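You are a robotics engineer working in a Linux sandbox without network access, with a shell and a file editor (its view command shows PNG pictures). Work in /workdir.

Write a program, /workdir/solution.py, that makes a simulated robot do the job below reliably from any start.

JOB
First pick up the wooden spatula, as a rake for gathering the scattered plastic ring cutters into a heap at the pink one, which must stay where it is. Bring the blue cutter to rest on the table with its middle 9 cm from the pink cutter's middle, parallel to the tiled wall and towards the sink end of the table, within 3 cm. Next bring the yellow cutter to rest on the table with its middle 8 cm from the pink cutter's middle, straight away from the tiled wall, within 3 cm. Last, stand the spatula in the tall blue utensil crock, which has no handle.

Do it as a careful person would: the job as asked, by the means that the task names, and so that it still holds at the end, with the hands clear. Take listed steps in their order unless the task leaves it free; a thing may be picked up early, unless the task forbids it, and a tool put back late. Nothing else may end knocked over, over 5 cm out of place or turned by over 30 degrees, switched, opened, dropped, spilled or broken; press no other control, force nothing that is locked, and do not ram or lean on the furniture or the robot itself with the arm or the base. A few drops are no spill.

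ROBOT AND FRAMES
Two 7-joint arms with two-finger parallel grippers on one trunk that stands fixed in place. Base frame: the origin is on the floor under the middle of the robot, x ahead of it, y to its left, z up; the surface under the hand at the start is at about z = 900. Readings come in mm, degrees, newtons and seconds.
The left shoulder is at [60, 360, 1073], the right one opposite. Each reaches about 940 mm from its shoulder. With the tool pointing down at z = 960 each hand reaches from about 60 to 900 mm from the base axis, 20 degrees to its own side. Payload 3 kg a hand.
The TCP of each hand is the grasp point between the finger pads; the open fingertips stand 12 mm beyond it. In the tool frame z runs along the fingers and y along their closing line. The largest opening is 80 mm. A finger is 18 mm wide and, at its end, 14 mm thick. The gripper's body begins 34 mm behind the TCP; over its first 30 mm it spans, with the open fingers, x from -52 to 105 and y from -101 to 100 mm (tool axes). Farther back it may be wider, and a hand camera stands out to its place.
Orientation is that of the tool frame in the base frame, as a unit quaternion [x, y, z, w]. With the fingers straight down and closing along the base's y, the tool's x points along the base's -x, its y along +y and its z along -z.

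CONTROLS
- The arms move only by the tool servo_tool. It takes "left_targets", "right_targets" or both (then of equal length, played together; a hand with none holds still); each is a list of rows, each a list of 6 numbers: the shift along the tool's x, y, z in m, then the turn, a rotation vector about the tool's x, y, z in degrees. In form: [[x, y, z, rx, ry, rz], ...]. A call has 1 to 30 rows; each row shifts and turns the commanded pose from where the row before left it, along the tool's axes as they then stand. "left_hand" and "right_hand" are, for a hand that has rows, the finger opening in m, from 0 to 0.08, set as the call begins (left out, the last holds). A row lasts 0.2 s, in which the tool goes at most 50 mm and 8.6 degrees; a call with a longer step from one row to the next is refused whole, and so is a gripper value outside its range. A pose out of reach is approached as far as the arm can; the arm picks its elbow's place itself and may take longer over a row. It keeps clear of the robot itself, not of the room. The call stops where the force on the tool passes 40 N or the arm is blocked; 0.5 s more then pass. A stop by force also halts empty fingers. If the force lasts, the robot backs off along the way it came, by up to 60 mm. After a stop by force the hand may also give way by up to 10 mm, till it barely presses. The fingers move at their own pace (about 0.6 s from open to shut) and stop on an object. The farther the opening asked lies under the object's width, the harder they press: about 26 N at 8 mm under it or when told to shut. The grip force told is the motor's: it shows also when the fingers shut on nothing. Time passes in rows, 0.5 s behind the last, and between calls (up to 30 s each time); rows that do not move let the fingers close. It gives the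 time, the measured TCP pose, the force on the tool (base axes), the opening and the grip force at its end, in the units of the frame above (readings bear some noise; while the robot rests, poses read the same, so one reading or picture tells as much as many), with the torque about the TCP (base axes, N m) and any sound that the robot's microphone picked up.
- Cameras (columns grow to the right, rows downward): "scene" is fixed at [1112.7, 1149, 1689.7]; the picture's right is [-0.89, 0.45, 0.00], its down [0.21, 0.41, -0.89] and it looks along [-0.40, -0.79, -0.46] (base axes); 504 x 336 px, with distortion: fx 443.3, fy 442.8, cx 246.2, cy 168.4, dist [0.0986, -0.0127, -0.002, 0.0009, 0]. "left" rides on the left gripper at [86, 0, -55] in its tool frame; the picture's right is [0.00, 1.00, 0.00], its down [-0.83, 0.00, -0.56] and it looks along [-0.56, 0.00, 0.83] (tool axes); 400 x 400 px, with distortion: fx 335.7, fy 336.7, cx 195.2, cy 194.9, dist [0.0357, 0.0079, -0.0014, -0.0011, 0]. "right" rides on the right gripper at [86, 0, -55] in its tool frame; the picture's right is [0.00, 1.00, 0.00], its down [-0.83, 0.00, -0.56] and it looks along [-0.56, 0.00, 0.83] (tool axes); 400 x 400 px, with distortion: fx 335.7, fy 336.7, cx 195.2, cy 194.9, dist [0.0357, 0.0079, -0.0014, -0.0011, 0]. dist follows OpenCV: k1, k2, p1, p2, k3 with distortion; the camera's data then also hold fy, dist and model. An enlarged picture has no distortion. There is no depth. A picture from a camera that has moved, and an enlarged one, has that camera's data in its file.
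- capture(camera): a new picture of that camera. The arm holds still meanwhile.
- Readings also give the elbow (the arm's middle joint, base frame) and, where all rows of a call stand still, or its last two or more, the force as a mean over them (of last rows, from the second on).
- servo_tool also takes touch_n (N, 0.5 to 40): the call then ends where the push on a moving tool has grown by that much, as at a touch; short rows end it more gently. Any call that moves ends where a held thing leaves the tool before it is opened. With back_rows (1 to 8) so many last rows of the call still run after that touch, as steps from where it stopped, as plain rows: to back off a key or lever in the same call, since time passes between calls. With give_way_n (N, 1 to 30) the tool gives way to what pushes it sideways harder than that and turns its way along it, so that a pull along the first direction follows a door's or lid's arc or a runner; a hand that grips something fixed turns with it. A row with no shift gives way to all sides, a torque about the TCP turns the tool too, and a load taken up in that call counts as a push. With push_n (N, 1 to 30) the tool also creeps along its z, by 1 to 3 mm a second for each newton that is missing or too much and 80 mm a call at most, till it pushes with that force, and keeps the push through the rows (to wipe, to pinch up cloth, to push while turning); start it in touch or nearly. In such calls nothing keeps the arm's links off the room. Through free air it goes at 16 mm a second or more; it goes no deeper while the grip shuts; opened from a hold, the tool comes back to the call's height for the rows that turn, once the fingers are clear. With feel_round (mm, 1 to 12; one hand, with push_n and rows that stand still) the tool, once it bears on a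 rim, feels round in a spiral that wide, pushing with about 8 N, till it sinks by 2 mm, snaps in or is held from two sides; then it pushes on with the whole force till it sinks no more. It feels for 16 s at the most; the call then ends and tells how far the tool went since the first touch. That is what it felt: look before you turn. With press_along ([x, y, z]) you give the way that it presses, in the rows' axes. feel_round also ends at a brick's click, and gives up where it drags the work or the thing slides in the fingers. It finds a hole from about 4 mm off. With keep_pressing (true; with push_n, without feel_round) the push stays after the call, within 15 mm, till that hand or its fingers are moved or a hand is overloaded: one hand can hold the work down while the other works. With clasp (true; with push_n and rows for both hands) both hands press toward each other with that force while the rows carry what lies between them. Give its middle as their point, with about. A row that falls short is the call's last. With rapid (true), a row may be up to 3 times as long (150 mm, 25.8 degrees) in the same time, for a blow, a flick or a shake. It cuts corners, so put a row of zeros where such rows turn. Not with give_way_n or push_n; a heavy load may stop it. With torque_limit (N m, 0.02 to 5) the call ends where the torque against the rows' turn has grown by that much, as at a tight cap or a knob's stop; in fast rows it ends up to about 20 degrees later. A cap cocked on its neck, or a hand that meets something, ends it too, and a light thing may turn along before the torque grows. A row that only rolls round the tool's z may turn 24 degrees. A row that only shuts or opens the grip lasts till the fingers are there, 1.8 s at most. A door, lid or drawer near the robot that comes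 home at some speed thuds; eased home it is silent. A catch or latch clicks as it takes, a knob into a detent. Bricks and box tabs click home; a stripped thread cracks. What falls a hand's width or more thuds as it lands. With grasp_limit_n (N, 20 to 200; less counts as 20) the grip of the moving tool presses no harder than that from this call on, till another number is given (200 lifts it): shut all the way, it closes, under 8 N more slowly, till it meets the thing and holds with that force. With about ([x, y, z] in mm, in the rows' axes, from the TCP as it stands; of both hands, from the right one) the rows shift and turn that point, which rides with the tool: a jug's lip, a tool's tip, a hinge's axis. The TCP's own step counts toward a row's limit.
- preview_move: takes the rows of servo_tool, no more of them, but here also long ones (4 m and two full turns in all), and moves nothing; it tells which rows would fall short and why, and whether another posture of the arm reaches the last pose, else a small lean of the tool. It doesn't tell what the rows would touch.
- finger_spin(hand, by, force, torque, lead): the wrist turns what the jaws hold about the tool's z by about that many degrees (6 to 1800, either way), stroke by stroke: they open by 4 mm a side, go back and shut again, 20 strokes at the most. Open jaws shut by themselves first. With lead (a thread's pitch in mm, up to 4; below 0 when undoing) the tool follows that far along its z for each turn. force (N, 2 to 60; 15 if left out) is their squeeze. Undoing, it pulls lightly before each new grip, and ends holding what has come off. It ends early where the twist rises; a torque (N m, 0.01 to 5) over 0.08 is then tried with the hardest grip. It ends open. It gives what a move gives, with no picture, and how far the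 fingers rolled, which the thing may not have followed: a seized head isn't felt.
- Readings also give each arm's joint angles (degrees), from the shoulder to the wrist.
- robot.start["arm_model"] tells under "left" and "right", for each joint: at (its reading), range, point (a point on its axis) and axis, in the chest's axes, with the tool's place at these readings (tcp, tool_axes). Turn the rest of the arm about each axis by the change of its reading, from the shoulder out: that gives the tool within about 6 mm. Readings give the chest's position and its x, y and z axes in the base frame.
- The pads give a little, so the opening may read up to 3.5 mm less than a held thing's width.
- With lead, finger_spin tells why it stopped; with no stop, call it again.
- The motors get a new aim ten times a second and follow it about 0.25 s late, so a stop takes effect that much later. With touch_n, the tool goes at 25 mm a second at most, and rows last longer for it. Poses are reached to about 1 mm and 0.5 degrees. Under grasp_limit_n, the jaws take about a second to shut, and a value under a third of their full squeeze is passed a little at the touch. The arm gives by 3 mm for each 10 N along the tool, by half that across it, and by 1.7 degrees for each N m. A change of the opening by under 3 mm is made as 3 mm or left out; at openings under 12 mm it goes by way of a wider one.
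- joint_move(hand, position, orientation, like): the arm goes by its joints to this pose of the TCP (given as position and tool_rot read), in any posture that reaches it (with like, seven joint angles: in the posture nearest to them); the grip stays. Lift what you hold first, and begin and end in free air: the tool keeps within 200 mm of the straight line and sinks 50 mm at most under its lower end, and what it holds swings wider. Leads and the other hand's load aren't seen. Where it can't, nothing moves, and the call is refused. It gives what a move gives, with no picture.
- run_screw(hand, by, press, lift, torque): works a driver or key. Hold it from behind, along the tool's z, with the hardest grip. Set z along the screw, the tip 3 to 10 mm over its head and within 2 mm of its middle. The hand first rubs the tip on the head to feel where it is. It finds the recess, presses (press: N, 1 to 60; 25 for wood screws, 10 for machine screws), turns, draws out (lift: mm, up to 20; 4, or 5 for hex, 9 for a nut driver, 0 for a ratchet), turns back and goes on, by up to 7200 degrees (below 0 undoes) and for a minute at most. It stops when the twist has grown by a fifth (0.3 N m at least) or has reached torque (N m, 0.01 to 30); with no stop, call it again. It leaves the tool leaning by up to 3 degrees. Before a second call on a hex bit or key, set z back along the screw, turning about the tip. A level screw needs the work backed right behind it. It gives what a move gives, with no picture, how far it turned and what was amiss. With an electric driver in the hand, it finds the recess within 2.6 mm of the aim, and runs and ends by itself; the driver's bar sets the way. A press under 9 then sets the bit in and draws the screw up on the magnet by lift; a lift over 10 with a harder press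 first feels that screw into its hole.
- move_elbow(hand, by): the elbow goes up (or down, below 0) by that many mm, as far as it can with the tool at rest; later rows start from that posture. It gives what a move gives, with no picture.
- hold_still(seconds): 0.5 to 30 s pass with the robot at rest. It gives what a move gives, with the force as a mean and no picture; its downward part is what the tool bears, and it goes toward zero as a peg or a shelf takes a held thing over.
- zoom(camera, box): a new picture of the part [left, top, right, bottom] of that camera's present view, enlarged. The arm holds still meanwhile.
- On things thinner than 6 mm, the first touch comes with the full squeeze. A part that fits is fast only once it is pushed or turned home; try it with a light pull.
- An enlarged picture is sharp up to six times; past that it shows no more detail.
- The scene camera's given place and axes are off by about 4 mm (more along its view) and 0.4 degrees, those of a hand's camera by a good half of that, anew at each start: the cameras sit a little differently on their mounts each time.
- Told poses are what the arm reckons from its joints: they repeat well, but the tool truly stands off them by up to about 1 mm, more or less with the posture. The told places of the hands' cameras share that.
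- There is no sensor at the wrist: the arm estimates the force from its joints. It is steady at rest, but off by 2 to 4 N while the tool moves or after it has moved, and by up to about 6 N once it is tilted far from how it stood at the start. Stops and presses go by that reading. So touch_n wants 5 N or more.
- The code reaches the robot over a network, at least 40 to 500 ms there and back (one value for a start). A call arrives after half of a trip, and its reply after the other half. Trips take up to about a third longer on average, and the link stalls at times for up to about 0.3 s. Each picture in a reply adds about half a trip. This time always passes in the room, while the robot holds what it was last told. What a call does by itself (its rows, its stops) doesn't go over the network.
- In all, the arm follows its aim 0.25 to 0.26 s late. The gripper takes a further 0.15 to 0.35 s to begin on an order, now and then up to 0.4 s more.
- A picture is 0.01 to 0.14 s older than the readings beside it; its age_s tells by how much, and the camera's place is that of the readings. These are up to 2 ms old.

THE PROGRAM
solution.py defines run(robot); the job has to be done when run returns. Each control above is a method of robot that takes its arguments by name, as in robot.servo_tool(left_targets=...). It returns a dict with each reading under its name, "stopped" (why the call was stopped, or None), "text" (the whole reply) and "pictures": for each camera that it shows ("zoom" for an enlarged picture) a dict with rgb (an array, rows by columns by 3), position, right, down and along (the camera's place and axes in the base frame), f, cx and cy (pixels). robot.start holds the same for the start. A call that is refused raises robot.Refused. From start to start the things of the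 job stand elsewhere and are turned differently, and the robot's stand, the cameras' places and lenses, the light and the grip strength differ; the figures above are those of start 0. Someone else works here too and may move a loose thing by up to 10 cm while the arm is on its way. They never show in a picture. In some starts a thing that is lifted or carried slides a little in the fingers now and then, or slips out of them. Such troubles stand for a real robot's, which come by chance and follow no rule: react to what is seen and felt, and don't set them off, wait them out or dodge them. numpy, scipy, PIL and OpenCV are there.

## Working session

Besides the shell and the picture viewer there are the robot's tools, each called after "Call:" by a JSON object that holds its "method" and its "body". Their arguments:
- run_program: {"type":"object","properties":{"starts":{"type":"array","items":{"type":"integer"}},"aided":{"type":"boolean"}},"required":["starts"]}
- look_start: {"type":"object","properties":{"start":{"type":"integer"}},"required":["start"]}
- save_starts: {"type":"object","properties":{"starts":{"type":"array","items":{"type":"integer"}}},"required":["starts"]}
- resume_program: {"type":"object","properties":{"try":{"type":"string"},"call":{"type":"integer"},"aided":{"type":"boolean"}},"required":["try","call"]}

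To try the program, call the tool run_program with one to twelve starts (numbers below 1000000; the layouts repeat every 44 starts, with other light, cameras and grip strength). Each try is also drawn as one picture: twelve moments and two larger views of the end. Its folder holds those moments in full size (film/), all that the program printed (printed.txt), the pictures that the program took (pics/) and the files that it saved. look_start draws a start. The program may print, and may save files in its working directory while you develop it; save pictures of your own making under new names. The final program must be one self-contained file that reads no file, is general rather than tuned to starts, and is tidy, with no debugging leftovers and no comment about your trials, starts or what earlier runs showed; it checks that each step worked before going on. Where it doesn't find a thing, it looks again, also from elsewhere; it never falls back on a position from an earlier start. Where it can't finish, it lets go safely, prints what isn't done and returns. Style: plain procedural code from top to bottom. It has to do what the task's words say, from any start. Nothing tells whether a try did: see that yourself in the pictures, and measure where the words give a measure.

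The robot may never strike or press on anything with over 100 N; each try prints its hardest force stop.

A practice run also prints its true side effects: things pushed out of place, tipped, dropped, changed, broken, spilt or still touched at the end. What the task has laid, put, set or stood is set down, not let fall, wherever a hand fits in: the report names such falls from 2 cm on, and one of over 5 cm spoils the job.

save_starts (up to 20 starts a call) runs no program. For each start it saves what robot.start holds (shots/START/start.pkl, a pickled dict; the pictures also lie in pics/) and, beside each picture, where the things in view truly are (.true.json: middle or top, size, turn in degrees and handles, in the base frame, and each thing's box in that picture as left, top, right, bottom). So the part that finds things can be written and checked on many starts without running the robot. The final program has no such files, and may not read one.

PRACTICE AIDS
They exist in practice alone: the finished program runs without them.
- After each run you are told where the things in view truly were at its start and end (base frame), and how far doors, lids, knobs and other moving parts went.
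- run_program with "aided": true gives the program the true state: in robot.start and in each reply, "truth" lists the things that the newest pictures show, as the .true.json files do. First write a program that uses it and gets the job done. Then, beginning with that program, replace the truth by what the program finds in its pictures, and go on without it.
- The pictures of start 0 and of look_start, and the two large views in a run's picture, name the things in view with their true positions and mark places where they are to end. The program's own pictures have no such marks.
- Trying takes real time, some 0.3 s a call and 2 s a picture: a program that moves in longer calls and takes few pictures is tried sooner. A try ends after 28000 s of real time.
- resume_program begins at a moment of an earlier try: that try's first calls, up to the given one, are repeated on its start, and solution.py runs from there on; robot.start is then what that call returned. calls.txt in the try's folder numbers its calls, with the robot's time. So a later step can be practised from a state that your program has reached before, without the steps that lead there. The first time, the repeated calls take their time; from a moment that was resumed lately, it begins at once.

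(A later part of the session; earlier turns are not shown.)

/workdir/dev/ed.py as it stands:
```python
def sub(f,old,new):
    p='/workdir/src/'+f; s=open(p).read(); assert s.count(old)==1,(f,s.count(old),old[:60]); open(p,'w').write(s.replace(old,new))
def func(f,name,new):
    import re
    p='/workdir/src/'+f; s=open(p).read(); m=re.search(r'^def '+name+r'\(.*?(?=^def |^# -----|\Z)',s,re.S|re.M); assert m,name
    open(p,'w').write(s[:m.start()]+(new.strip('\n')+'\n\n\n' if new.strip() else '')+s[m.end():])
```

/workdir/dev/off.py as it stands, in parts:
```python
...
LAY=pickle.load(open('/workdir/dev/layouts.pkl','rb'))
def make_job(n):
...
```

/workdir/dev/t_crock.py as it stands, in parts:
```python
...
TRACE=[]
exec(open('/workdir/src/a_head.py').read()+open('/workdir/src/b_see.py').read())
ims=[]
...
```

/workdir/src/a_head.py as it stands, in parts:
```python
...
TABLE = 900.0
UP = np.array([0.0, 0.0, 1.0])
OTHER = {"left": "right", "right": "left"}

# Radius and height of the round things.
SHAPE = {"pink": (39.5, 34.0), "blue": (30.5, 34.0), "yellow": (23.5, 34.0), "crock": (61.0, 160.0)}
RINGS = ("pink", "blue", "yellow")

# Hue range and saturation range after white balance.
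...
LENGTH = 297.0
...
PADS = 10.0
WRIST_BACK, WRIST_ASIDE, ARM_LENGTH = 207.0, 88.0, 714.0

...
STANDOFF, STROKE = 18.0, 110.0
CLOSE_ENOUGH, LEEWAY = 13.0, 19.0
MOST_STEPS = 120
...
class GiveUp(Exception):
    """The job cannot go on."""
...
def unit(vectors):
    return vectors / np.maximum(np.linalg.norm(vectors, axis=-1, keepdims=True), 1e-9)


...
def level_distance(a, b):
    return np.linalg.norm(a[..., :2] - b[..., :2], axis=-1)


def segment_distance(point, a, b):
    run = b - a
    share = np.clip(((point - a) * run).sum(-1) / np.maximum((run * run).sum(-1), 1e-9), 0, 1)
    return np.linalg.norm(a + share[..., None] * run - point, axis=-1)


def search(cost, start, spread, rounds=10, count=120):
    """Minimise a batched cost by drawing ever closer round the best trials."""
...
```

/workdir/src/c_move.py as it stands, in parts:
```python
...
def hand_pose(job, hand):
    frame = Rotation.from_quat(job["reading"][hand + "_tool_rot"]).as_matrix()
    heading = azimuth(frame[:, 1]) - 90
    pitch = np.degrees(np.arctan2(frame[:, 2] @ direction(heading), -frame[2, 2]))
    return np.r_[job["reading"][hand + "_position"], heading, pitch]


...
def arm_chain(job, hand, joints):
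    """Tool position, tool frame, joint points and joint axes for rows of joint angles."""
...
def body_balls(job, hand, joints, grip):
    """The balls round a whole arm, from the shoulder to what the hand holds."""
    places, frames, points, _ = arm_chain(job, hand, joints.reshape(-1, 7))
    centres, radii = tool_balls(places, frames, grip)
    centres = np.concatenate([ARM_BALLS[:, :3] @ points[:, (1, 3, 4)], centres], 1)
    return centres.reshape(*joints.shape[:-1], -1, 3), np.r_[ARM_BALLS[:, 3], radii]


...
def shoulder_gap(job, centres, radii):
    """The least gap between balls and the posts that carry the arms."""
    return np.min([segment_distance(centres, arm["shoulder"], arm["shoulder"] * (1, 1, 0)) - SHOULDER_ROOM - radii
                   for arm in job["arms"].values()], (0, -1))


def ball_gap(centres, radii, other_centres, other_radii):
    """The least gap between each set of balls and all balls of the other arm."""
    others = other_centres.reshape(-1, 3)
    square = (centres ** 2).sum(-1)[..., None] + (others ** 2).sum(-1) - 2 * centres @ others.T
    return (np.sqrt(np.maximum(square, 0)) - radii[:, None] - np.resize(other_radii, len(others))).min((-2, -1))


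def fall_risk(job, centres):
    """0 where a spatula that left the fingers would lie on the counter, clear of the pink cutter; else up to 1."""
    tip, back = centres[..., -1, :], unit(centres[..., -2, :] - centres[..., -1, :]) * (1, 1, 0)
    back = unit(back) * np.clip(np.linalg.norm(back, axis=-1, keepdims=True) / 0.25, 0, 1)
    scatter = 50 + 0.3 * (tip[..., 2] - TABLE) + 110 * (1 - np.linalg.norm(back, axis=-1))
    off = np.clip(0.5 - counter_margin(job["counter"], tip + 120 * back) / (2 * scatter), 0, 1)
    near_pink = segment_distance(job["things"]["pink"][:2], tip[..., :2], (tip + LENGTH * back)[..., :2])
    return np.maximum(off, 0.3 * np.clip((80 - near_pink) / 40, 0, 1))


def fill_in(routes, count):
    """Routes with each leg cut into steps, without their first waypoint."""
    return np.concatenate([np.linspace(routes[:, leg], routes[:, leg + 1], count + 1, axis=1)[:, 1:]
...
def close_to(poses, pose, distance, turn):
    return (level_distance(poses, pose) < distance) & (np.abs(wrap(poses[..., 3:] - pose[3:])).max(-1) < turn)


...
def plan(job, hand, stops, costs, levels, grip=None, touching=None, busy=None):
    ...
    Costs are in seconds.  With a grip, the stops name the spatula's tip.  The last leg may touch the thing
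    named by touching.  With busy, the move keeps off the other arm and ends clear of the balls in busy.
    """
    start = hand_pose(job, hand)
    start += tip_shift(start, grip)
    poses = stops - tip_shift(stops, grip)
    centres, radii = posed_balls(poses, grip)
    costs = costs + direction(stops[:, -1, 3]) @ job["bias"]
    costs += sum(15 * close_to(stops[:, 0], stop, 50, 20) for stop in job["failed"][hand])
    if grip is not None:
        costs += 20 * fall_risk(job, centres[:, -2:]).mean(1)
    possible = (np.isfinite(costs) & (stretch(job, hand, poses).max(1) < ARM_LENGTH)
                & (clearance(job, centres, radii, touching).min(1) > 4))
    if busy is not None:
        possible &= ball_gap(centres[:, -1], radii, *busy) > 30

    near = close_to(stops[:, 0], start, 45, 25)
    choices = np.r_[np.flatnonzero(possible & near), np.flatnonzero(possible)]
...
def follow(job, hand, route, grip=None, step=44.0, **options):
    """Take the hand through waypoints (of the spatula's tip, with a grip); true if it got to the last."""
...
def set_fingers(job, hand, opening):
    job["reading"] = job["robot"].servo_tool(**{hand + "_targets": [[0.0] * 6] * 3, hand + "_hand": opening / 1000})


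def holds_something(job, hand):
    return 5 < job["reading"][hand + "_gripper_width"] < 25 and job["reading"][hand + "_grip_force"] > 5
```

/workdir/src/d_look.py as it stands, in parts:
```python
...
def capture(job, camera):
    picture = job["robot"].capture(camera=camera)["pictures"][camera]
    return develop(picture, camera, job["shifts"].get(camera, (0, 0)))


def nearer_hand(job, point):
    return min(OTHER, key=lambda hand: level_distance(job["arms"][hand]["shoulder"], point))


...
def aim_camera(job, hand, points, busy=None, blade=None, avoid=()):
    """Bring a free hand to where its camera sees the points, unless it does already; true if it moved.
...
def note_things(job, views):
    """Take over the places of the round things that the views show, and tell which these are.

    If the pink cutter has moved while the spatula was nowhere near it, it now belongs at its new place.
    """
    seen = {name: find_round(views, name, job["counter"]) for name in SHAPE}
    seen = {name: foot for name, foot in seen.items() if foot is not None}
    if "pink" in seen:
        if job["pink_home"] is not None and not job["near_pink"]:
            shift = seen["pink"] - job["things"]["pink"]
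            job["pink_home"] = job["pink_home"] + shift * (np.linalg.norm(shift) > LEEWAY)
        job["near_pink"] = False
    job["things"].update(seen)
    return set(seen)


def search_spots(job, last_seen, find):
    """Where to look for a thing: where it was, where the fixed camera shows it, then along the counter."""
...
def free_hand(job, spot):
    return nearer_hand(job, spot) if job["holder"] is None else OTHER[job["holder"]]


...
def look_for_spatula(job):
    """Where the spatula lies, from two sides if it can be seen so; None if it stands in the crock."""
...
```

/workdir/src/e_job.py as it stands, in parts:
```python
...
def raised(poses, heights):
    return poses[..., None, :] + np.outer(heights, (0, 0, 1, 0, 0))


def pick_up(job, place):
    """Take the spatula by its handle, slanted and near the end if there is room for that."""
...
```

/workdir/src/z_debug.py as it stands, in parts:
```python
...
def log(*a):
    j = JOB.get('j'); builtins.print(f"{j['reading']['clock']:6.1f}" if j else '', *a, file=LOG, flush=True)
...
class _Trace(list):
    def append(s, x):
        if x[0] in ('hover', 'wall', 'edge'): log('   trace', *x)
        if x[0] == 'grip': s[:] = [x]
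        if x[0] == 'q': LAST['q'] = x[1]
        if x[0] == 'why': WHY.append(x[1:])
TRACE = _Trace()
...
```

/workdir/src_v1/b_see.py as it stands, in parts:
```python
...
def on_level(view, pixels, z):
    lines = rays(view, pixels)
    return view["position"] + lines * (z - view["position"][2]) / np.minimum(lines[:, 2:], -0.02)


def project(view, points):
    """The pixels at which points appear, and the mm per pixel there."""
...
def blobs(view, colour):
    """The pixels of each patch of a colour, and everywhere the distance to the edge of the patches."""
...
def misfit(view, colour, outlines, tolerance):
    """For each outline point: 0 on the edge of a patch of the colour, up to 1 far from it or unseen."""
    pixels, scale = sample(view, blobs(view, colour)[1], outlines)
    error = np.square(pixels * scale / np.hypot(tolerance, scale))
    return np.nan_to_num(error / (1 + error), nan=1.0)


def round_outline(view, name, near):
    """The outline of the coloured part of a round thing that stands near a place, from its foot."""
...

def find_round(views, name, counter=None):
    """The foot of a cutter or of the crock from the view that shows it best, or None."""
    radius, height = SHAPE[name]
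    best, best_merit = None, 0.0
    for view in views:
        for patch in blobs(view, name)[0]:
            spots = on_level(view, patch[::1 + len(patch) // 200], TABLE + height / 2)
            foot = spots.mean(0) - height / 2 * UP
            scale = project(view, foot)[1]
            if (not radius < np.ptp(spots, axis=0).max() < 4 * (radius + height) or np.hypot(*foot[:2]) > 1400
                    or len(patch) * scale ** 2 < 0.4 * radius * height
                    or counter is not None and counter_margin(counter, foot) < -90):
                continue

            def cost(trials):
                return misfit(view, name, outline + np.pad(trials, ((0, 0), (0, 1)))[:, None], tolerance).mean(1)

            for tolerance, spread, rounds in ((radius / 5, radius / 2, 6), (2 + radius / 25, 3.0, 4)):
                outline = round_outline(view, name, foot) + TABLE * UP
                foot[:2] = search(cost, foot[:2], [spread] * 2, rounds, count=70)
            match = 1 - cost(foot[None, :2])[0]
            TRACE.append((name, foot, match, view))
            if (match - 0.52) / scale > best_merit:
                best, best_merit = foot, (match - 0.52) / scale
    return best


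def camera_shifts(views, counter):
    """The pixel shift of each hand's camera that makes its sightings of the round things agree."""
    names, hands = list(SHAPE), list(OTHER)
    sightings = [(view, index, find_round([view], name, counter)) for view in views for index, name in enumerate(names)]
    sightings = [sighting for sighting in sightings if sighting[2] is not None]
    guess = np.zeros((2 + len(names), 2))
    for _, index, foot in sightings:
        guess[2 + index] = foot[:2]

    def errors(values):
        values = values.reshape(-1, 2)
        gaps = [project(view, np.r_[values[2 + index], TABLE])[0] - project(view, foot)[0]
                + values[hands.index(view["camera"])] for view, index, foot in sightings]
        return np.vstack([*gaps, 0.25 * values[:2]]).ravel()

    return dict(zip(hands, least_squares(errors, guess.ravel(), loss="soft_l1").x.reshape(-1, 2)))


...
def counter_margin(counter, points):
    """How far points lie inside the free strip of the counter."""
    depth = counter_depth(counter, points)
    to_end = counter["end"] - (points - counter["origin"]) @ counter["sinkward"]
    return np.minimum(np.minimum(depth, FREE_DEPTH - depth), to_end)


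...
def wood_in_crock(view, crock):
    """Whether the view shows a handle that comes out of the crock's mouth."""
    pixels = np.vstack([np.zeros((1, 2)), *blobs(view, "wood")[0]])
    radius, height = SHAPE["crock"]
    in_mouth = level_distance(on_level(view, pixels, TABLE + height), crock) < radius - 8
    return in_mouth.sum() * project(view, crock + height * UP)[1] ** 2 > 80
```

```bash
cd /workdir; cat dev/off.py dev/build.py dev/ed.py dev/sum.py; cat dev/t_job.py
```

```text
"""offline harness: load sources, build a job for a layout and a posture"""
import glob,pickle,numpy as np
G={'TRACE':[]}
exec(''.join(open(f).read() for f in sorted(glob.glob('/workdir/src/[a-y]_*.py'))),G)
globals().update(G)
np.set_printoptions(precision=0,suppress=True,linewidth=200)
LAY=pickle.load(open('/workdir/dev/layouts.pkl','rb'))
def make_job(n):
    st=pickle.load(open(f'/workdir/shots/{n}/start.pkl','rb')); L=LAY[n]
    arms={h:{k:np.array(v,float) for k,v in st['arm_model'][h].items()} for h in OTHER}
    for a in arms.values(): a['axis']=unit(a['axis']); a['shoulder']=a['point'][1]+st['chest position']
    u=np.r_[L['u'][:2],0]; v=np.r_[L['v'][:2],0]
    counter=dict(origin=np.r_[L['table'][:2],900.],sinkward=u,away=v,end=295.,front=585.)
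    job=dict(reading=dict(st),arms=arms,shifts={},counter=counter,things={k:np.r_[L[k][:2],900.] for k in SHAPE},holder=None,grip=None,spatula=None,placed={'pink'},due=set(),failed={'left':[],'right':[]},bias=np.zeros(3))
    job['pink_home']=job['things']['pink']
    return job
def set_joints(job,hand,q):
    p,f,_,_=arm_chain(job,hand,np.array([q],float)); R=job['reading']
    R[hand+'_joint angles']=list(q); R[hand+'_position']=p[0].tolist(); R[hand+'_tool_rot']=Rotation.from_matrix(f[0]).as_quat().tolist()
import sys,glob
final=len(sys.argv)>1
s=''.join(open(f).read() for f in sorted(glob.glob('/workdir/src/[a-y]_*.py')))
if final:
    s=s.replace('''        if fits:
            TRACE.append(("spatula", *max(fits, key=lambda fit: fit[0])))
''','')
    s=''.join(l for l in s.splitlines(True) if 'TRACE' not in l)
else: s+=open('/workdir/src/z_debug.py').read()
compile(s,'solution.py','exec'); open('/workdir/solution.py','w').write(s); print(len(s.splitlines()),'lines')
def sub(f,old,new):
    p='/workdir/src/'+f; s=open(p).read(); assert s.count(old)==1,(f,s.count(old),old[:60]); open(p,'w').write(s.replace(old,new))
def func(f,name,new):
    import re
    p='/workdir/src/'+f; s=open(p).read(); m=re.search(r'^def '+name+r'\(.*?(?=^def |^# -----|\Z)',s,re.S|re.M); assert m,name
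    open(p,'w').write(s[:m.start()]+(new.strip('\n')+'\n\n\n' if new.strip() else '')+s[m.end():])
import sys,glob,re,numpy as np
for d in sorted(glob.glob(f'/workdir/runs/{sys.argv[1]}_start*'),key=lambda s:int(s.split('start')[1])):
    L=open(d+'/log.txt').read(); lines=L.splitlines()
    c=lambda s:L.count(s)
    errs=[np.abs(np.array(m.split(),float)).max() for m in re.findall(r'centre err \[(.*?)\]',L)]
    carry=0;t0=None
    for l in lines:
        try: t=float(l[:6])
        except: continue
        if 'find_grip' in l and t0 is None: t0=t
        if t0 is not None and ('== recover' in l or '== look_for_spatula' in l or '== let_go' in l): carry+=t-t0; t0=None
    print(d.split('/')[-1],'t',lines[-1][:6],f'carry {carry:.0f}','picks',c('== pick_up'),'lay',c('== lay_down'),'drop',c('left the tool'),'rec',c('== recover'),'rake',c('== rake'),'crock',c('== stand_in'),'gripNONE',len(re.findall('find_grip.*NONE',L)),'planNONE',len(re.findall(' plan .*NONE',L)),'FAIL',len([l for l in lines if 'FAIL' in l and 'touch' not in l and 'left the tool' not in l]),'err',np.percentile(errs,[50,100]).round() if errs else '', 'TB' if 'Traceback' in L else '')
"""kinematic dry run of the whole job with ideal perception"""
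import sys,time; sys.path.insert(0,'/workdir/dev')
from t_plan import *
import t_plan
S={}; rng=np.random.default_rng(1)
def fol(job,hand,route,grip=None,step=44.,**k):
    p0=hand_pose(job,hand); ok=goto(job,hand,route,grip); dt=0.7+np.linalg.norm(hand_pose(job,hand)[:3]-p0[:3])/(min(step,44)*5)
    S['t']+=dt; S['carry']+=dt*(job['holder'] is not None); S['fail']+=not ok
    if step==14.0:
        ring=next(iter(job['due'])); d=route[1,:3]-route[0,:3]; L=np.linalg.norm(d)
        job['things'][ring]=job['things'][ring]+unit(d)*(L-STANDOFF)+np.r_[rng.normal(0,L/20,2),0]; S['push']+=1
    return ok
def sw(job,h,q):
    dt=0.8+np.abs(q-job['reading'][h+'_joint angles']).max()/42; S['t']+=dt; S['carry']+=dt*(job['holder'] is not None); S['swing']+=1
    set_joints(job,h,q)
    g=ball_gap(*resting_balls(job,'left'),*resting_balls(job,'right'))[0]; S['gap']=min(S['gap'],g); return True
G['follow']=fol; G['swing']=sw; G['survey']=lambda j:None; G['watch']=lambda j:True; G['capture']=lambda j,c:None; G['note_things']=lambda j,v:set(SHAPE)
G['set_fingers']=lambda j,h,o:None; G['search']=lambda c,p,*a,**k:p; G['lying_misfit']=lambda *a:np.zeros(1); G['bare']=lambda j,p:np.ones(p.shape[:-1],bool)
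def lfs(job):
    if len(job['spatula'])==3: return None
    aim_camera(job,nearer_hand(job,job['spatula']),np.r_[job['spatula'][:2],TABLE]+130*direction(np.arange(0,360,90))); S['pick']+=1; return job['spatula']
G['look_for_spatula']=lfs
def dry(n,jit=0):
    job=make_job(n); L=LAY[n]; S.update(t=0,carry=0,fail=0,push=0,swing=0,pick=0,gap=999)
    job['spatula']=np.array([*L['spat'][:2],L['syaw']+jit*rng.uniform(0,360),0.]); job['near_pink']=False
    set_joints(job,'left',[0,-25,0,100,0,100,0]); set_joints(job,'right',[0,-25,0,100,0,100,0]); t=time.time()
    try: G['work'](job); r='ok'
    except GiveUp as e: r=str(e)
    print(n,r,{k:round(v) for k,v in S.items()},f'{time.time()-t:.0f}s',flush=True)
if __name__=='__main__':
    for n in map(int,sys.argv[1:]): dry(n)
```

```bash
cd /workdir; cat > dev/t_refuse.py <<'EOF'
import sys,re; sys.path.insert(0,'/workdir/dev')
from off import *
A=lambda s:np.array(s.split(),float)
rows=[]
for d in sorted(glob.glob('/workdir/runs/'+sys.argv[1])):
    job=make_job(0); q={h:np.array(job['reading'][h+'_joint angles']) for h in OTHER}; grip=None; holder=None; refused=False
    for l in open(d+'/log.txt'):
        if 'REFUSED' in l: refused=True; continue
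        m=re.search(r'find_grip \S+ ok \[(.*?)\]',l)
        if m: grip=A(m[1])
        m=re.search(r'(swing|follow) \S+ (left|right) (ok|FAIL).* q \[(.*?)\] F .* w (\S+)(.*)',l)
        if not m: continue
        h=m[2]; new=A(m[4]); w=float(m[5])
        if m[1]=='swing':
            tgt=new-A(re.search(r'dq \[(.*?)\]',l)[1]); line=np.linspace(q[h],tgt,25); o=OTHER[h]
            g=grip if 5<w<25 else None
            c,r=body_balls(job,h,line,g); c0,r0=body_balls(job,h,line,None); oc,orr=body_balls(job,o,q[o][None],None)
            own=ball_gap(c[:,5:],r[5:],*(lambda c,r:(c,r))(c[0,:2],r[:2]))
            pl=arm_chain(job,h,line)[0]
            rows.append((refused,d.split('/')[-1],l[:6],h,g is not None,ball_gap(c,r,oc,orr).min(),ball_gap(c0,r0,oc,orr).min(),shoulder_gap(job,c[:,2:],r[2:]).min(),np.linalg.norm(pl[:,None]-oc[0][None,:5],axis=-1).min(),q[h],tgt))
            refused=False
        q[h]=new
for r in rows:
    if r[0]: print(*[round(x) if isinstance(x,float) else x for x in r])
ok=np.array([r[4:9] for r in rows if not r[0]],float)
print(len(ok)); 
for held_ in (0,1): print(held_,[np.sort(ok[ok[:,0]==held_,k])[:10] for k in (1,2,3,4)])
EOF
python3 dev/t_refuse.py '017_*'
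```

```text
True 017_start3  136.3 left True 155 155 190 441 [  18.   28.    0.   72.   39.  100. -116.] [ -6.  22.  -1.  75. -69.  24.  74.]
True 017_start5   59.1 left True 113 172 47 302 [ 65. -32.   3. 148. -43.  63. -80.] [ 40.  39.   1.  48.  77. 102. -91.]
True 017_start7  101.3 left True 142 142 182 335 [ 62.  14.  -1.  81. -44.  47.  59.] [  53.   36.    0.   45.    0.   94. -187.]
True 017_start7  108.7 left True 92 92 182 284 [ 62.  14.  -1.  81. -43.  47.  58.] [  53.   31.    0.   77.    1.   68. -188.]
True 017_start7  109.9 right False 32 32 23 240 [-22. -31.  -1. 125.   8.  85. -83.] [-12. -84.   1. 154.  25.  71. -33.]
True 017_start7  117.9 left True 97 97 182 289 [ 62.  14.  -1.  81. -43.  47.  58.] [  53.   31.    0.   76.    1.   68. -188.]
True 017_start7  125.4 left True 97 97 182 289 [ 62.  14.  -1.  81. -43.  47.  58.] [  53.   31.    0.   76.    1.   68. -188.]
True 017_start7  132.8 left True 92 92 182 284 [ 62.  14.  -1.  81. -43.  47.  58.] [  53.   31.    0.   76.    1.   68. -188.]
True 017_start7  140.5 left True 92 92 182 284 [ 62.  14.  -1.  81. -43.  47.  58.] [  53.   31.    0.   76.    1.   68. -188.]
True 017_start7  147.8 left True 97 97 182 289 [ 62.  14.  -1.  81. -43.  47.  58.] [  53.   31.    0.   76.    0.   68. -187.]
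True 017_start7  155.0 left True 97 97 182 289 [ 62.  14.  -1.  81. -43.  47.  58.] [  53.   31.    0.   76.    1.   68. -188.]
True 017_start7  162.6 left True 92 92 182 284 [ 62.  14.  -1.  81. -43.  47.  58.] [  53.   31.    0.   76.    1.   67. -188.]
True 017_start7  169.8 left True 70 70 182 254 [ 62.  14.  -1.  81. -43.  47.  58.] [  53.   31.    0.   77.    1.   67. -188.]
True 017_start7  171.0 right False 71 71 54 317 [-15. -21.  -3. 117.   4.  84. -99.] [-60. -69.  -1. 145.  49. 104. -83.]
True 017_start7  183.3 left True 108 108 101 450 [ 59.  61.   1.  27. -17.  39.  20.] [ 51.  12.   0. 124.  57.  26.  93.]
True 017_start7  189.0 left True 61 80 65 273 [ 59.  61.   1.  27. -17.  39.  20.] [ 54.   1.   0. 140.  68.  22.  83.]
True 017_start7  197.4 left True 92 92 74 486 [ 59.  62.   1.  27. -16.  39.  19.] [ 57.   3.   1. 136. -59.  35. -75.]
244
0 [array([-54.,   9.,  18.,  23.,  23.,  26.,  28.,  29.,  34.,  35.]), array([-54.,   9.,  18.,  23.,  23.,  26.,  28.,  29.,  34.,  35.]), array([14., 18., 23., 23., 27., 40., 40., 40., 40., 45.]), array([137., 139., 143., 144., 159., 162., 164., 165., 169., 170.])]
1 [array([43., 47., 50., 51., 56., 56., 57., 61., 62., 65.]), array([43., 47., 50., 51., 56., 56., 57., 61., 62., 65.]), array([27., 45., 51., 52., 67., 67., 74., 79., 83., 83.]), array([181., 204., 264., 295., 311., 321., 333., 337., 362., 363.])]
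```

```bash
cd /workdir; cat > dev/t_refuse.py <<'EOF'
import sys,re; sys.path.insert(0,'/workdir/dev')
from off import *
A=lambda s:np.array(s.split(),float)
rows=[]
for d in sorted(glob.glob('/workdir/runs/'+sys.argv[1])):
    job=make_job(0); q={h:np.array(job['reading'][h+'_joint angles']) for h in OTHER}; grip=None; holder=None; refused=False
    for l in open(d+'/log.txt'):
        if 'REFUSED' in l: refused=True; continue
        m=re.search(r'find_grip \S+ ok \[(.*?)\]',l)
        if m: grip=A(m[1])
        m=re.search(r'(swing|follow) \S+ (left|right) (ok|FAIL).* q \[(.*?)\] F .* w (\S+)(.*)',l)
        if not m: continue
        h=m[2]; new=A(m[4]); w=float(m[5])
        if m[1]=='swing':
            tgt=new-A(re.search(r'dq \[(.*?)\]',l)[1]); line=np.linspace(q[h],tgt,13); o=OTHER[h]
            g=grip if 5<w<25 else None
            pl=arm_chain(job,h,line)[0]
            curved=(segment_distance(pl,pl[0],pl[-1]).max()>160 or pl[:,2].min()<min(pl[0,2],pl[-1,2])-35)
            if curved: line=np.linspace(line[0],line[4],13); pl=arm_chain(job,h,line)[0]
            c,r=body_balls(job,h,line,g)
            sp=c[:,-18:] 
            own=(np.linalg.norm(sp[:,:,None]-c[:,None,:5],axis=-1)).min() if g is not None else 0
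            tipz=c[:,-1,2]
            rows.append((refused,d.split('/')[-1],l[:6],h,g is not None,curved,segment_distance(pl,pl[0],pl[-1]).max(),min(pl[0,2],pl[-1,2])-pl[:,2].min(),min(tipz[0],tipz[-1])-tipz.min(),own,np.abs(line[-1]-line[0]).max(),line[0],line[-1]))
            refused=False
        q[h]=new
print('held curved dev sink tipsink own maxdq')
for r in rows:
    if r[0]: print(*[round(x) if isinstance(x,float) else x for x in r[1:]])
ok=np.array([r[4:11] for r in rows if not r[0]],float)
print(len(ok), ok[:,1].sum()); 
for held_ in (0,1): print(held_,*[np.sort(ok[ok[:,0]==held_,k])[::(1 if k==5 else -1)][:8] for k in (2,3,4,5,6)],sep='\n')
EOF
python3 dev/t_refuse.py '017_*'
```

```text
held curved dev sink tipsink own maxdq
017_start3  136.3 left True False 99 19 0 212 190 [  18.   28.    0.   72.   39.  100. -116.] [ -6.  22.  -1.  75. -69.  24.  74.]
017_start5   59.1 left True False 62 0 133 204 120 [ 65. -32.   3. 148. -43.  63. -80.] [ 40.  39.   1.  48.  77. 102. -91.]
017_start7  101.3 left True False 31 0 0 171 246 [ 62.  14.  -1.  81. -44.  47.  59.] [  53.   36.    0.   45.    0.   94. -187.]
017_start7  108.7 left True False 20 0 0 170 246 [ 62.  14.  -1.  81. -43.  47.  58.] [  53.   31.    0.   77.    1.   68. -188.]
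017_start7  109.9 right False False 18 0 0 0 53 [-22. -31.  -1. 125.   8.  85. -83.] [-12. -84.   1. 154.  25.  71. -33.]
017_start7  117.9 left True False 19 0 0 170 246 [ 62.  14.  -1.  81. -43.  47.  58.] [  53.   31.    0.   76.    1.   68. -188.]
017_start7  125.4 left True False 19 0 0 170 246 [ 62.  14.  -1.  81. -43.  47.  58.] [  53.   31.    0.   76.    1.   68. -188.]
017_start7  132.8 left True False 19 0 0 169 246 [ 62.  14.  -1.  81. -43.  47.  58.] [  53.   31.    0.   76.    1.   68. -188.]
017_start7  140.5 left True False 19 0 0 169 246 [ 62.  14.  -1.  81. -43.  47.  58.] [  53.   31.    0.   76.    1.   68. -188.]
017_start7  147.8 left True False 19 0 0 170 245 [ 62.  14.  -1.  81. -43.  47.  58.] [  53.   31.    0.   76.    0.   68. -187.]
017_start7  155.0 left True False 19 0 0 170 246 [ 62.  14.  -1.  81. -43.  47.  58.] [  53.   31.    0.   76.    1.   68. -188.]
017_start7  162.6 left True False 18 0 0 170 246 [ 62.  14.  -1.  81. -43.  47.  58.] [  53.   31.    0.   76.    1.   67. -188.]
017_start7  169.8 left True False 19 0 0 170 246 [ 62.  14.  -1.  81. -43.  47.  58.] [  53.   31.    0.   77.    1.   67. -188.]
017_start7  171.0 right False False 38 0 0 0 48 [-15. -21.  -3. 117.   4.  84. -99.] [-60. -69.  -1. 145.  49. 104. -83.]
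017_start7  183.3 left True False 34 0 10 201 97 [ 59.  61.   1.  27. -17.  39.  20.] [ 51.  12.   0. 124.  57.  26.  93.]
017_start7  189.0 left True False 29 0 0 205 113 [ 59.  61.   1.  27. -17.  39.  20.] [ 54.   1.   0. 140.  68.  22.  83.]
017_start7  197.4 left True False 30 0 4 209 109 [ 59.  62.   1.  27. -16.  39.  19.] [ 57.   3.   1. 136. -59.  35. -75.]
244 3.0
0
[112. 108. 107.  95.  95.  93.  90.  90.]
[14.  8.  1.  1.  0.  0.  0.  0.]
[0. 0. 0. 0. 0. 0. 0. 0.]
[0. 0. 0. 0. 0. 0. 0. 0.]
[194. 192. 186. 184. 179. 173. 167. 164.]
1
[135. 124. 101. 101.  85.  75.  74.  70.]
[33. 19. 14.  6.  4.  2.  0.  0.]
[36. 36. 35. 28. 21. 19. 19. 17.]
[180. 185. 188. 190. 191. 192. 196. 198.]
[184. 183. 152. 151. 149. 146. 145. 145.]
```

```bash
cd /workdir; cat >> dev/t_refuse.py <<'EOF'
print('accepted low q6'); 
for r in rows:
    if not r[0] and r[-1][5]<42: print(r[1],r[3],r[4],r[-1])
job=make_job(0); print(job['arms']['left']['range'].T, job['arms']['right']['range'].T)
EOF
python3 dev/t_refuse.py '017_*' | sed -n '/accepted low/,$p'; grep -n "REFUSED\|refused" runs/017_start7/calls.txt | head -3 | cut -c1-400
```

```text
accepted low q6
017_start10 left False [ 21.   5.   0. 127. -57.  41. -78.]
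017_start10 left False [ 37. -18.   1. 153. -67.  24. -86.]
017_start10 left True [ 28.   0.   0. 114. -51.  29.  67.]
017_start10 right False [ 49. -35.   0. 148. -27.  33.  41.]
017_start10 right False [ 67. -31.   1. 143. -58.  33.  76.]
017_start3 right False [ 61. -45.   0. 154. -24.  38.  39.]
017_start3 left True [ -6.  20.   1.  82.  35.   9. -36.]
017_start5 left True [ 52.  32.  -1.  75. -47.  21.  55.]
017_start7 left True [ 58.  56.   0.  40. -18.  31.  23.]
017_start8 left False [ 11.   6.   0. 127.  62.  28.  90.]
017_start8 left True [ 35.   1.  -1. 139.  69.  35.  67.]
017_start8 left False [ 52. -30.   1. 143.   5.  41. -12.]
017_start9 left False [ 23.   1.   0. 133. -62.  33. -83.]
[[-164.  -99. -164.    6. -164.  -33. -209.]
 [ 164.   99.  164.  174.  164.  179.  119.]] [[-164.  -99. -164.    6. -164.  -33. -209.]
 [ 164.   99.  164.  174.  164.  179.  119.]]
```

```bash
cd /workdir; cp -r src src_v2; cat > /tmp/e1.py <<'EOF'
import sys; sys.path.insert(0,'/workdir/dev')
from ed import *
# shapes
sub('a_head.py','''# Radius and height of the round things.
SHAPE = {"pink": (39.5, 34.0), "blue": (30.5, 34.0), "yellow": (23.5, 34.0), "crock": (61.0, 160.0)}
RINGS = ("pink", "blue", "yellow")
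''','''# Radius and height of the round things, and of the room that a spatula standing in the crock may take up.
SHAPE = {"pink": (39.5, 34.0), "blue": (30.5, 34.0), "yellow": (23.5, 34.0), "crock": (61.0, 160.0),
         "handle": (100.0, 300.0)}
RINGS = ("pink", "blue", "yellow")
ROUND = (*RINGS, "crock")
''')
sub('a_head.py','WRIST_BACK, WRIST_ASIDE, ARM_LENGTH = 207.0, 88.0, 714.0','WRIST_BACK, WRIST_ASIDE, ARM_LENGTH, ARM_RANGE = 207.0, 88.0, 714.0, 880.0')
sub('a_head.py','CLOSE_ENOUGH, LEEWAY = 13.0, 19.0','CLOSE_ENOUGH, LEEWAY, SHARP = 13.0, 19.0, 9.0')
func('b_see.py','find_round','''
def find_round(views, name, counter=None):
    """The foot of a cutter or of the crock from the view that shows it best, or None, and how far off it may be."""
    radius, height = SHAPE[name]
    best, best_doubt = None, np.inf
    for view in views:
        for patch in blobs(view, name)[0]:
            spots = on_level(view, patch[::1 + len(patch) // 200], TABLE + height / 2)
            foot = spots.mean(0) - height / 2 * UP
            scale = project(view, foot)[1]
            if (not radius < np.ptp(spots, axis=0).max() < 4 * (radius + height) or np.hypot(*foot[:2]) > 1400
                    or len(patch) * scale ** 2 < 0.4 * radius * height
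                    or counter is not None and counter_margin(counter, foot) < -90):
                continue

            def cost(trials):
                return misfit(view, name, outline + np.pad(trials, ((0, 0), (0, 1)))[:, None], tolerance).mean(1)

            for tolerance, spread, rounds in ((radius / 5, radius / 2, 6), (2 + radius / 25, 3.0, 4)):
                outline = round_outline(view, name, foot) + TABLE * UP
                foot[:2] = search(cost, foot[:2], [spread] * 2, rounds, count=70)
            match = 1 - cost(foot[None, :2])[0]
            sight = view["position"] - foot
            doubt = 0.011 * sight @ sight / sight[2] + 40 * max(0.75 - match, 0)
            TRACE.append(("round", name, foot, match, view))
            if match > 0.52 and doubt < best_doubt:
                best, best_doubt = foot, doubt
    return best, best_doubt
''')
sub('b_see.py','''    names, hands = list(SHAPE), list(OTHER)
    sightings = [(view, index, find_round([view], name, counter)) for view in views for index, name in enumerate(names)]
''','''    hands = list(OTHER)
    sightings = [(view, index, find_round([view], name, counter)[0])
                 for view in views for index, name in enumerate(ROUND)]
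''')
sub('b_see.py','np.zeros((2 + len(names), 2))','np.zeros((2 + len(ROUND), 2))')
# planner
func('c_move.py','fall_risk','''
def fall_risk(job, centres):
    """0 where a spatula that left the fingers would lie within reach and clear of the pink cutter; else up to 1."""
    tip, back = centres[..., -1, :], unit(centres[..., -2, :] - centres[..., -1, :]) * (1, 1, 0)
    back = unit(back) * np.clip(np.linalg.norm(back, axis=-1, keepdims=True) / 0.25, 0, 1)
    scatter = 50 + 0.3 * (tip[..., 2] - TABLE) + 110 * (1 - np.linalg.norm(back, axis=-1))
    landing = tip + 120 * back
    in_reach = ARM_RANGE - np.min([level_distance(landing, arm["shoulder"]) for arm in job["arms"].values()], 0)
    off = np.clip(0.5 - np.minimum(counter_margin(job["counter"], landing), in_reach + 40) / (2 * scatter), 0, 1)
    near_pink = segment_distance(job["things"]["pink"][:2], tip[..., :2], (tip + LENGTH * back)[..., :2])
    return np.maximum(off, 0.3 * np.clip((80 - near_pink) / 40, 0, 1))
''')
sub('c_move.py','''    costs += sum(15 * close_to(stops[:, 0], stop, 50, 20) for stop in job["failed"][hand])
''','''    failures = sum(close_to(stops[:, 0], stop, 50, 20) for stop in job["failed"][hand])
    costs += np.where(failures > 1, np.inf, 15 * failures)
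''')
# looking
func('d_look.py','note_things','''
def note_things(job, views, tries=0):
    """Take over the places of the round things in view, and tell which of them are now known well enough.

    A coarse view counts only if it contradicts what is known, and more is put up with after some tries.
    If the pink cutter has moved while the spatula was nowhere near it, it now belongs at its new place.
    """
    seen, things, doubts = set(), job["things"], job["doubts"]
    for name in ROUND:
        foot, doubt = find_round(views, name, job["counter"])
        if foot is None:
            continue
        if doubt < max(doubts[name], SHARP) or level_distance(foot, things[name]) > 2 * doubt:
            things[name], doubts[name] = foot, doubt
        if doubts[name] < SHARP + 3 * tries:
            seen.add(name)
    if "pink" in seen and job["pink_seen"] is not None and job["near_pink"] is not None:
        pass
    return seen
''')
EOF
echo
```

```text
(no output)
```

```bash
cd /workdir; python3 - <<'EOF'
import sys; sys.path.insert(0,'dev')
from off import *
for n in range(20):
    j=make_job(n); s={h:j['arms'][h]['shoulder'] for h in OTHER}; T=j['things']
    print(n,*[f"{k[:2]}{T[k][:2]} {level_distance(T[k],s['left']):.0f}/{level_distance(T[k],s['right']):.0f}" for k in T],'sp',np.array(LAY[n]['spat'][:2]),round(LAY[n]['syaw']))
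EOF
```

```text
0 pi[ 593. -107.] 709/590 bl[322. -50.] 487/406 ye[ 436. -267.] 731/387 cr[767. 376.] 707/1021 sp [528.  63.] -155
1 pi[678. -86.] 762/676 bl[ 404. -101.] 575/431 ye[ 492. -283.] 775/439 cr[910. 263.] 856/1054 sp [621. 214.] 49
2 pi[710.  11.] 737/748 bl[528. -52.] 624/560 ye[ 571. -214.] 769/531 cr[773. 169.] 738/888 sp [655. 245.] -135
3 pi[754.  34.] 767/798 bl[443. -40.] 554/499 ye[ 618. -287.] 854/563 cr[955. 566.] 918/1288 sp [626. 185.] 84
4 pi[655. -20.] 706/685 bl[542.  -6.] 605/598 ye[ 566. -305.] 836/509 cr[969. 391.] 910/1179 sp [746. 105.] -24
5 pi[554. -75.] 658/570 bl[ 386. -291.] 728/333 ye[ 614. -317.] 875/556 cr[353. 498.] 324/907 sp [391.  54.] 11
6 pi[578. -90.] 687/584 bl[415. -93.] 576/444 ye[ 564. -378.] 894/504 cr[829. 243.] 778/977 sp [620.  62.] 126
7 pi[ 531. -190.] 724/501 bl[ 395. -241.] 688/356 ye[ 522. -392.] 883/463 cr[292. 399.] 235/794 sp [423. -17.] 79
8 pi[612. -62.] 695/627 bl[488.  -4.] 562/557 ye[ 670. -290.] 891/614 cr[833. 294.] 776/1013 sp [712. 159.] -50
9 pi[767. -24.] 805/783 bl[465. -38.] 568/517 ye[ 589. -213.] 780/549 cr[956. 365.] 896/1153 sp [686. 206.] 25
10 pi[791. 141.] 764/886 bl[491. 105.] 501/634 ye[ 602. -141.] 738/585 cr[862. 472.] 810/1156 sp [705. 269.] 38
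11 pi[786.  14.] 804/816 bl[488.   8.] 554/565 ye[ 622. -234.] 818/576 cr[842. 334.] 783/1046 sp [670. 190.] 93
12 pi[739.  -7.] 772/766 bl[378.  -5.] 484/477 ye[ 504. -278.] 777/452 cr[854. 325.] 795/1049 sp [636. 107.] 61
13 pi[ 566. -160.] 726/544 bl[382. -99.] 561/415 ye[ 537. -346.] 852/477 cr[803. 290.] 746/987 sp [579.  36.] -133
14 pi[609. -95.] 713/609 bl[407.  48.] 466/535 ye[ 448. -242.] 716/405 cr[841. 278.] 785/1008 sp [586. 168.] -158
15 pi[765.  14.] 785/798 bl[495.  79.] 518/618 ye[ 488. -191.] 698/460 cr[902. 506.] 855/1208 sp [663. 218.] 136
16 pi[723. -16.] 762/747 bl[507.  73.] 531/622 ye[ 571. -225.] 777/529 cr[866. 424.] 809/1125 sp [705. 247.] -174
17 pi[ 579. -138.] 719/565 bl[ 378. -190.] 635/361 ye[ 637. -305.] 880/580 cr[365. 474.] 326/888 sp [373. 106.] 62
18 pi[ 615. -144.] 750/596 bl[506. -63.] 615/536 ye[ 593. -378.] 910/533 cr[696.  82.] 694/774 sp [552. 141.] -135
19 pi[717. -44.] 771/729 bl[585.  16.] 628/646 ye[ 599. -244.] 810/551 cr[951. 398.] 892/1170 sp [747. 206.] 23
```

```bash
cd /workdir; python3 - <<'EOF'
s=open('/tmp/e1.py').read()
s=s[:s.index("# looking")]
s+=r"""
func('d_look.py','note_things','''
def note_things(job, views, tries=0):
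    \"\"\"Take over the places of the round things in view, and tell which of them are now known well enough.

    A coarse view counts only if it contradicts what is known, and more is put up with after some tries.
    If the pink cutter has moved while the spatula was nowhere near it, it now belongs at its new place.
    \"\"\"
    seen, things, doubts = set(), job["things"], job["doubts"]
    for name in ROUND:
        foot, doubt = find_round(views, name, job["counter"])
        if foot is None:
            continue
        if doubt < max(doubts[name], SHARP) or level_distance(foot, things[name]) > 2 * doubt:
            things[name], doubts[name] = foot, doubt
        if doubts[name] < SHARP + 4 * tries:
            seen.add(name)
    if "pink" in seen and job["pink_home"] is not None:
        shift = level_distance(things["pink"], job["pink_home"])
        if shift > 30 and not job["near_pink"]:
            job["pink_home"] = things["pink"]
        job["near_pink"] &= shift > LEEWAY
    return seen


def disturb(job, start, end, doubt):
    \"\"\"Note that the spatula may have nudged the cutters near a line.\"\"\"
    for ring in RINGS:
        if segment_distance(job["things"][ring][:2], start[:2], end[:2]) < SHAPE[ring][0] + 110:
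            job["doubts"][ring] += doubt
            job["near_pink"] |= ring == "pink"
''')
func('d_look.py','look_for','''
def look_for(job, name):
    \"\"\"Look for a round thing until it is seen well, and give that view.\"\"\"
    tried = []
    for spot in search_spots(job, job["things"].get(name), lambda views: find_round(views, name)[0]):
        hand = free_hand(job, spot)
        aim_camera(job, hand, [spot, spot + SHAPE[name][1] * UP], avoid=tried[-1:])
        view = capture(job, hand)
        if name in note_things(job, [view], len(tried)):
            return view
        tried.append(view["position"])
    raise GiveUp(f"the {name}{' cutter' if name in RINGS else ''} is not to be seen")


def stands_in_crock(job):
    \"\"\"Whether the spatula's handle comes out of the crock; if so, the arms keep clear of it from now on.\"\"\"
    crock, tried = job["things"]["crock"], []
    hand = nearer_hand(job, crock)
    job["things"]["handle"] = crock
    for _ in range(3):
        aim_camera(job, hand, crock + np.outer((40, 160, 220), UP), avoid=tried)
        view = capture(job, hand)
        note_things(job, [view])
        if wood_in_crock(view, job["things"]["crock"]):
            return True
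        tried.append(view["position"])
    del job["things"]["handle"]
    return False
''')
sub('d_look.py','''    \"\"\"Where the spatula lies, from two sides if it can be seen so; None if it stands in the crock.\"\"\"''','''    \"\"\"Where the spatula lies, from two sides if it can be seen so.\"\"\"''')
sub('d_look.py','''            seen = note_things(job, views[-1:])
''','''            note_things(job, views[-1:])
''')
sub('d_look.py','''                if "crock" in seen and wood_in_crock(views[-1], job["things"]["crock"]):
                    return None
''','')
sub('d_look.py','find_round(views, "pink") if count','find_round(views, "pink")[0] if count')
sub('d_look.py','''    for name in set(SHAPE) - note_things(job, views):
        look_for(job, name)
''','''    seen = note_things(job, views)
    for name in ROUND:
        if name not in seen:
            views.append(look_for(job, name))
            seen |= note_things(job, views[-1:])
''')
sub('d_look.py','''        view["lens"][:2, 2] += job["shifts"][view["camera"]]
''','''        view["lens"][:2, 2] += job["shifts"][view["camera"]]
    job["doubts"] = dict.fromkeys(ROUND, np.inf)
''')
sub('d_look.py','missing -= note_things(job, [view])','missing -= note_things(job, [view], len(tried))')
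# job
sub('e_job.py','''    job["near_pink"] = True
    if holds_something(job, hand):''','''    disturb(job, tip[0], tip[0] - LENGTH * axis[0], 5)
    if holds_something(job, hand):''')
sub('e_job.py','''    job["near_pink"] |= segment_distance(job["things"]["pink"][:2], start[:2], end[:2]) < 160
''','''    disturb(job, start, end, 2)
    job["doubts"][ring] = np.inf
''')
sub('e_job.py','''    job["holder"], job["near_pink"] = None, True
''','''    job["holder"], job["near_pink"] = None, True
    job["doubts"].update(dict.fromkeys(RINGS, np.inf))
''')
sub('e_job.py','''    set_fingers(job, hand, 80)
    pose = hand_pose(job, hand)
    follow(job, hand, raised(pose, [max(TABLE + 330 - pose[2], 30)]))
    for ring in RINGS:
        look_for(job, ring)
''','''    set_fingers(job, hand, 80)
    pose = hand_pose(job, hand)
    follow(job, hand, raised(pose, [max(TABLE + 330 - pose[2], 30)]))
''')
sub('e_job.py','''            place = look_for_spatula(job)
            if place is None:
                return
            pick_up(job, place)
''','''            near_crock = job["spatula"] is not None and level_distance(job["spatula"], job["things"]["crock"]) < 220
            if near_crock and ring is None and stands_in_crock(job):
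                return
            for name in RINGS:
                if job["doubts"][name] == np.inf:
                    look_for(job, name)
            pick_up(job, look_for_spatula(job))
''')
sub('e_job.py','idle, to_go, dead_ends = 0, 0.0, 0','ring, idle, to_go, dead_ends = "blue", 0, 0.0, 0')
sub('e_job.py','''"shifts": {}, "counter": None, "things": {},''','''"shifts": {}, "counter": None, "things": {},
           "doubts": dict.fromkeys(ROUND, np.inf),''')
"""
exec(s)
EOF
sed -n '/^def work/,$p' src/e_job.py | head -5
```

```text
def work(job):
    """Look, do the next small thing that is needed, and look again, until the spatula stands in the crock."""
    survey(job)
    job["taker"], job["pink_home"] = nearer_hand(job, job["things"]["crock"]), job["things"]["pink"]
    ring, idle, to_go, dead_ends = "blue", 0, 0.0, 0
```

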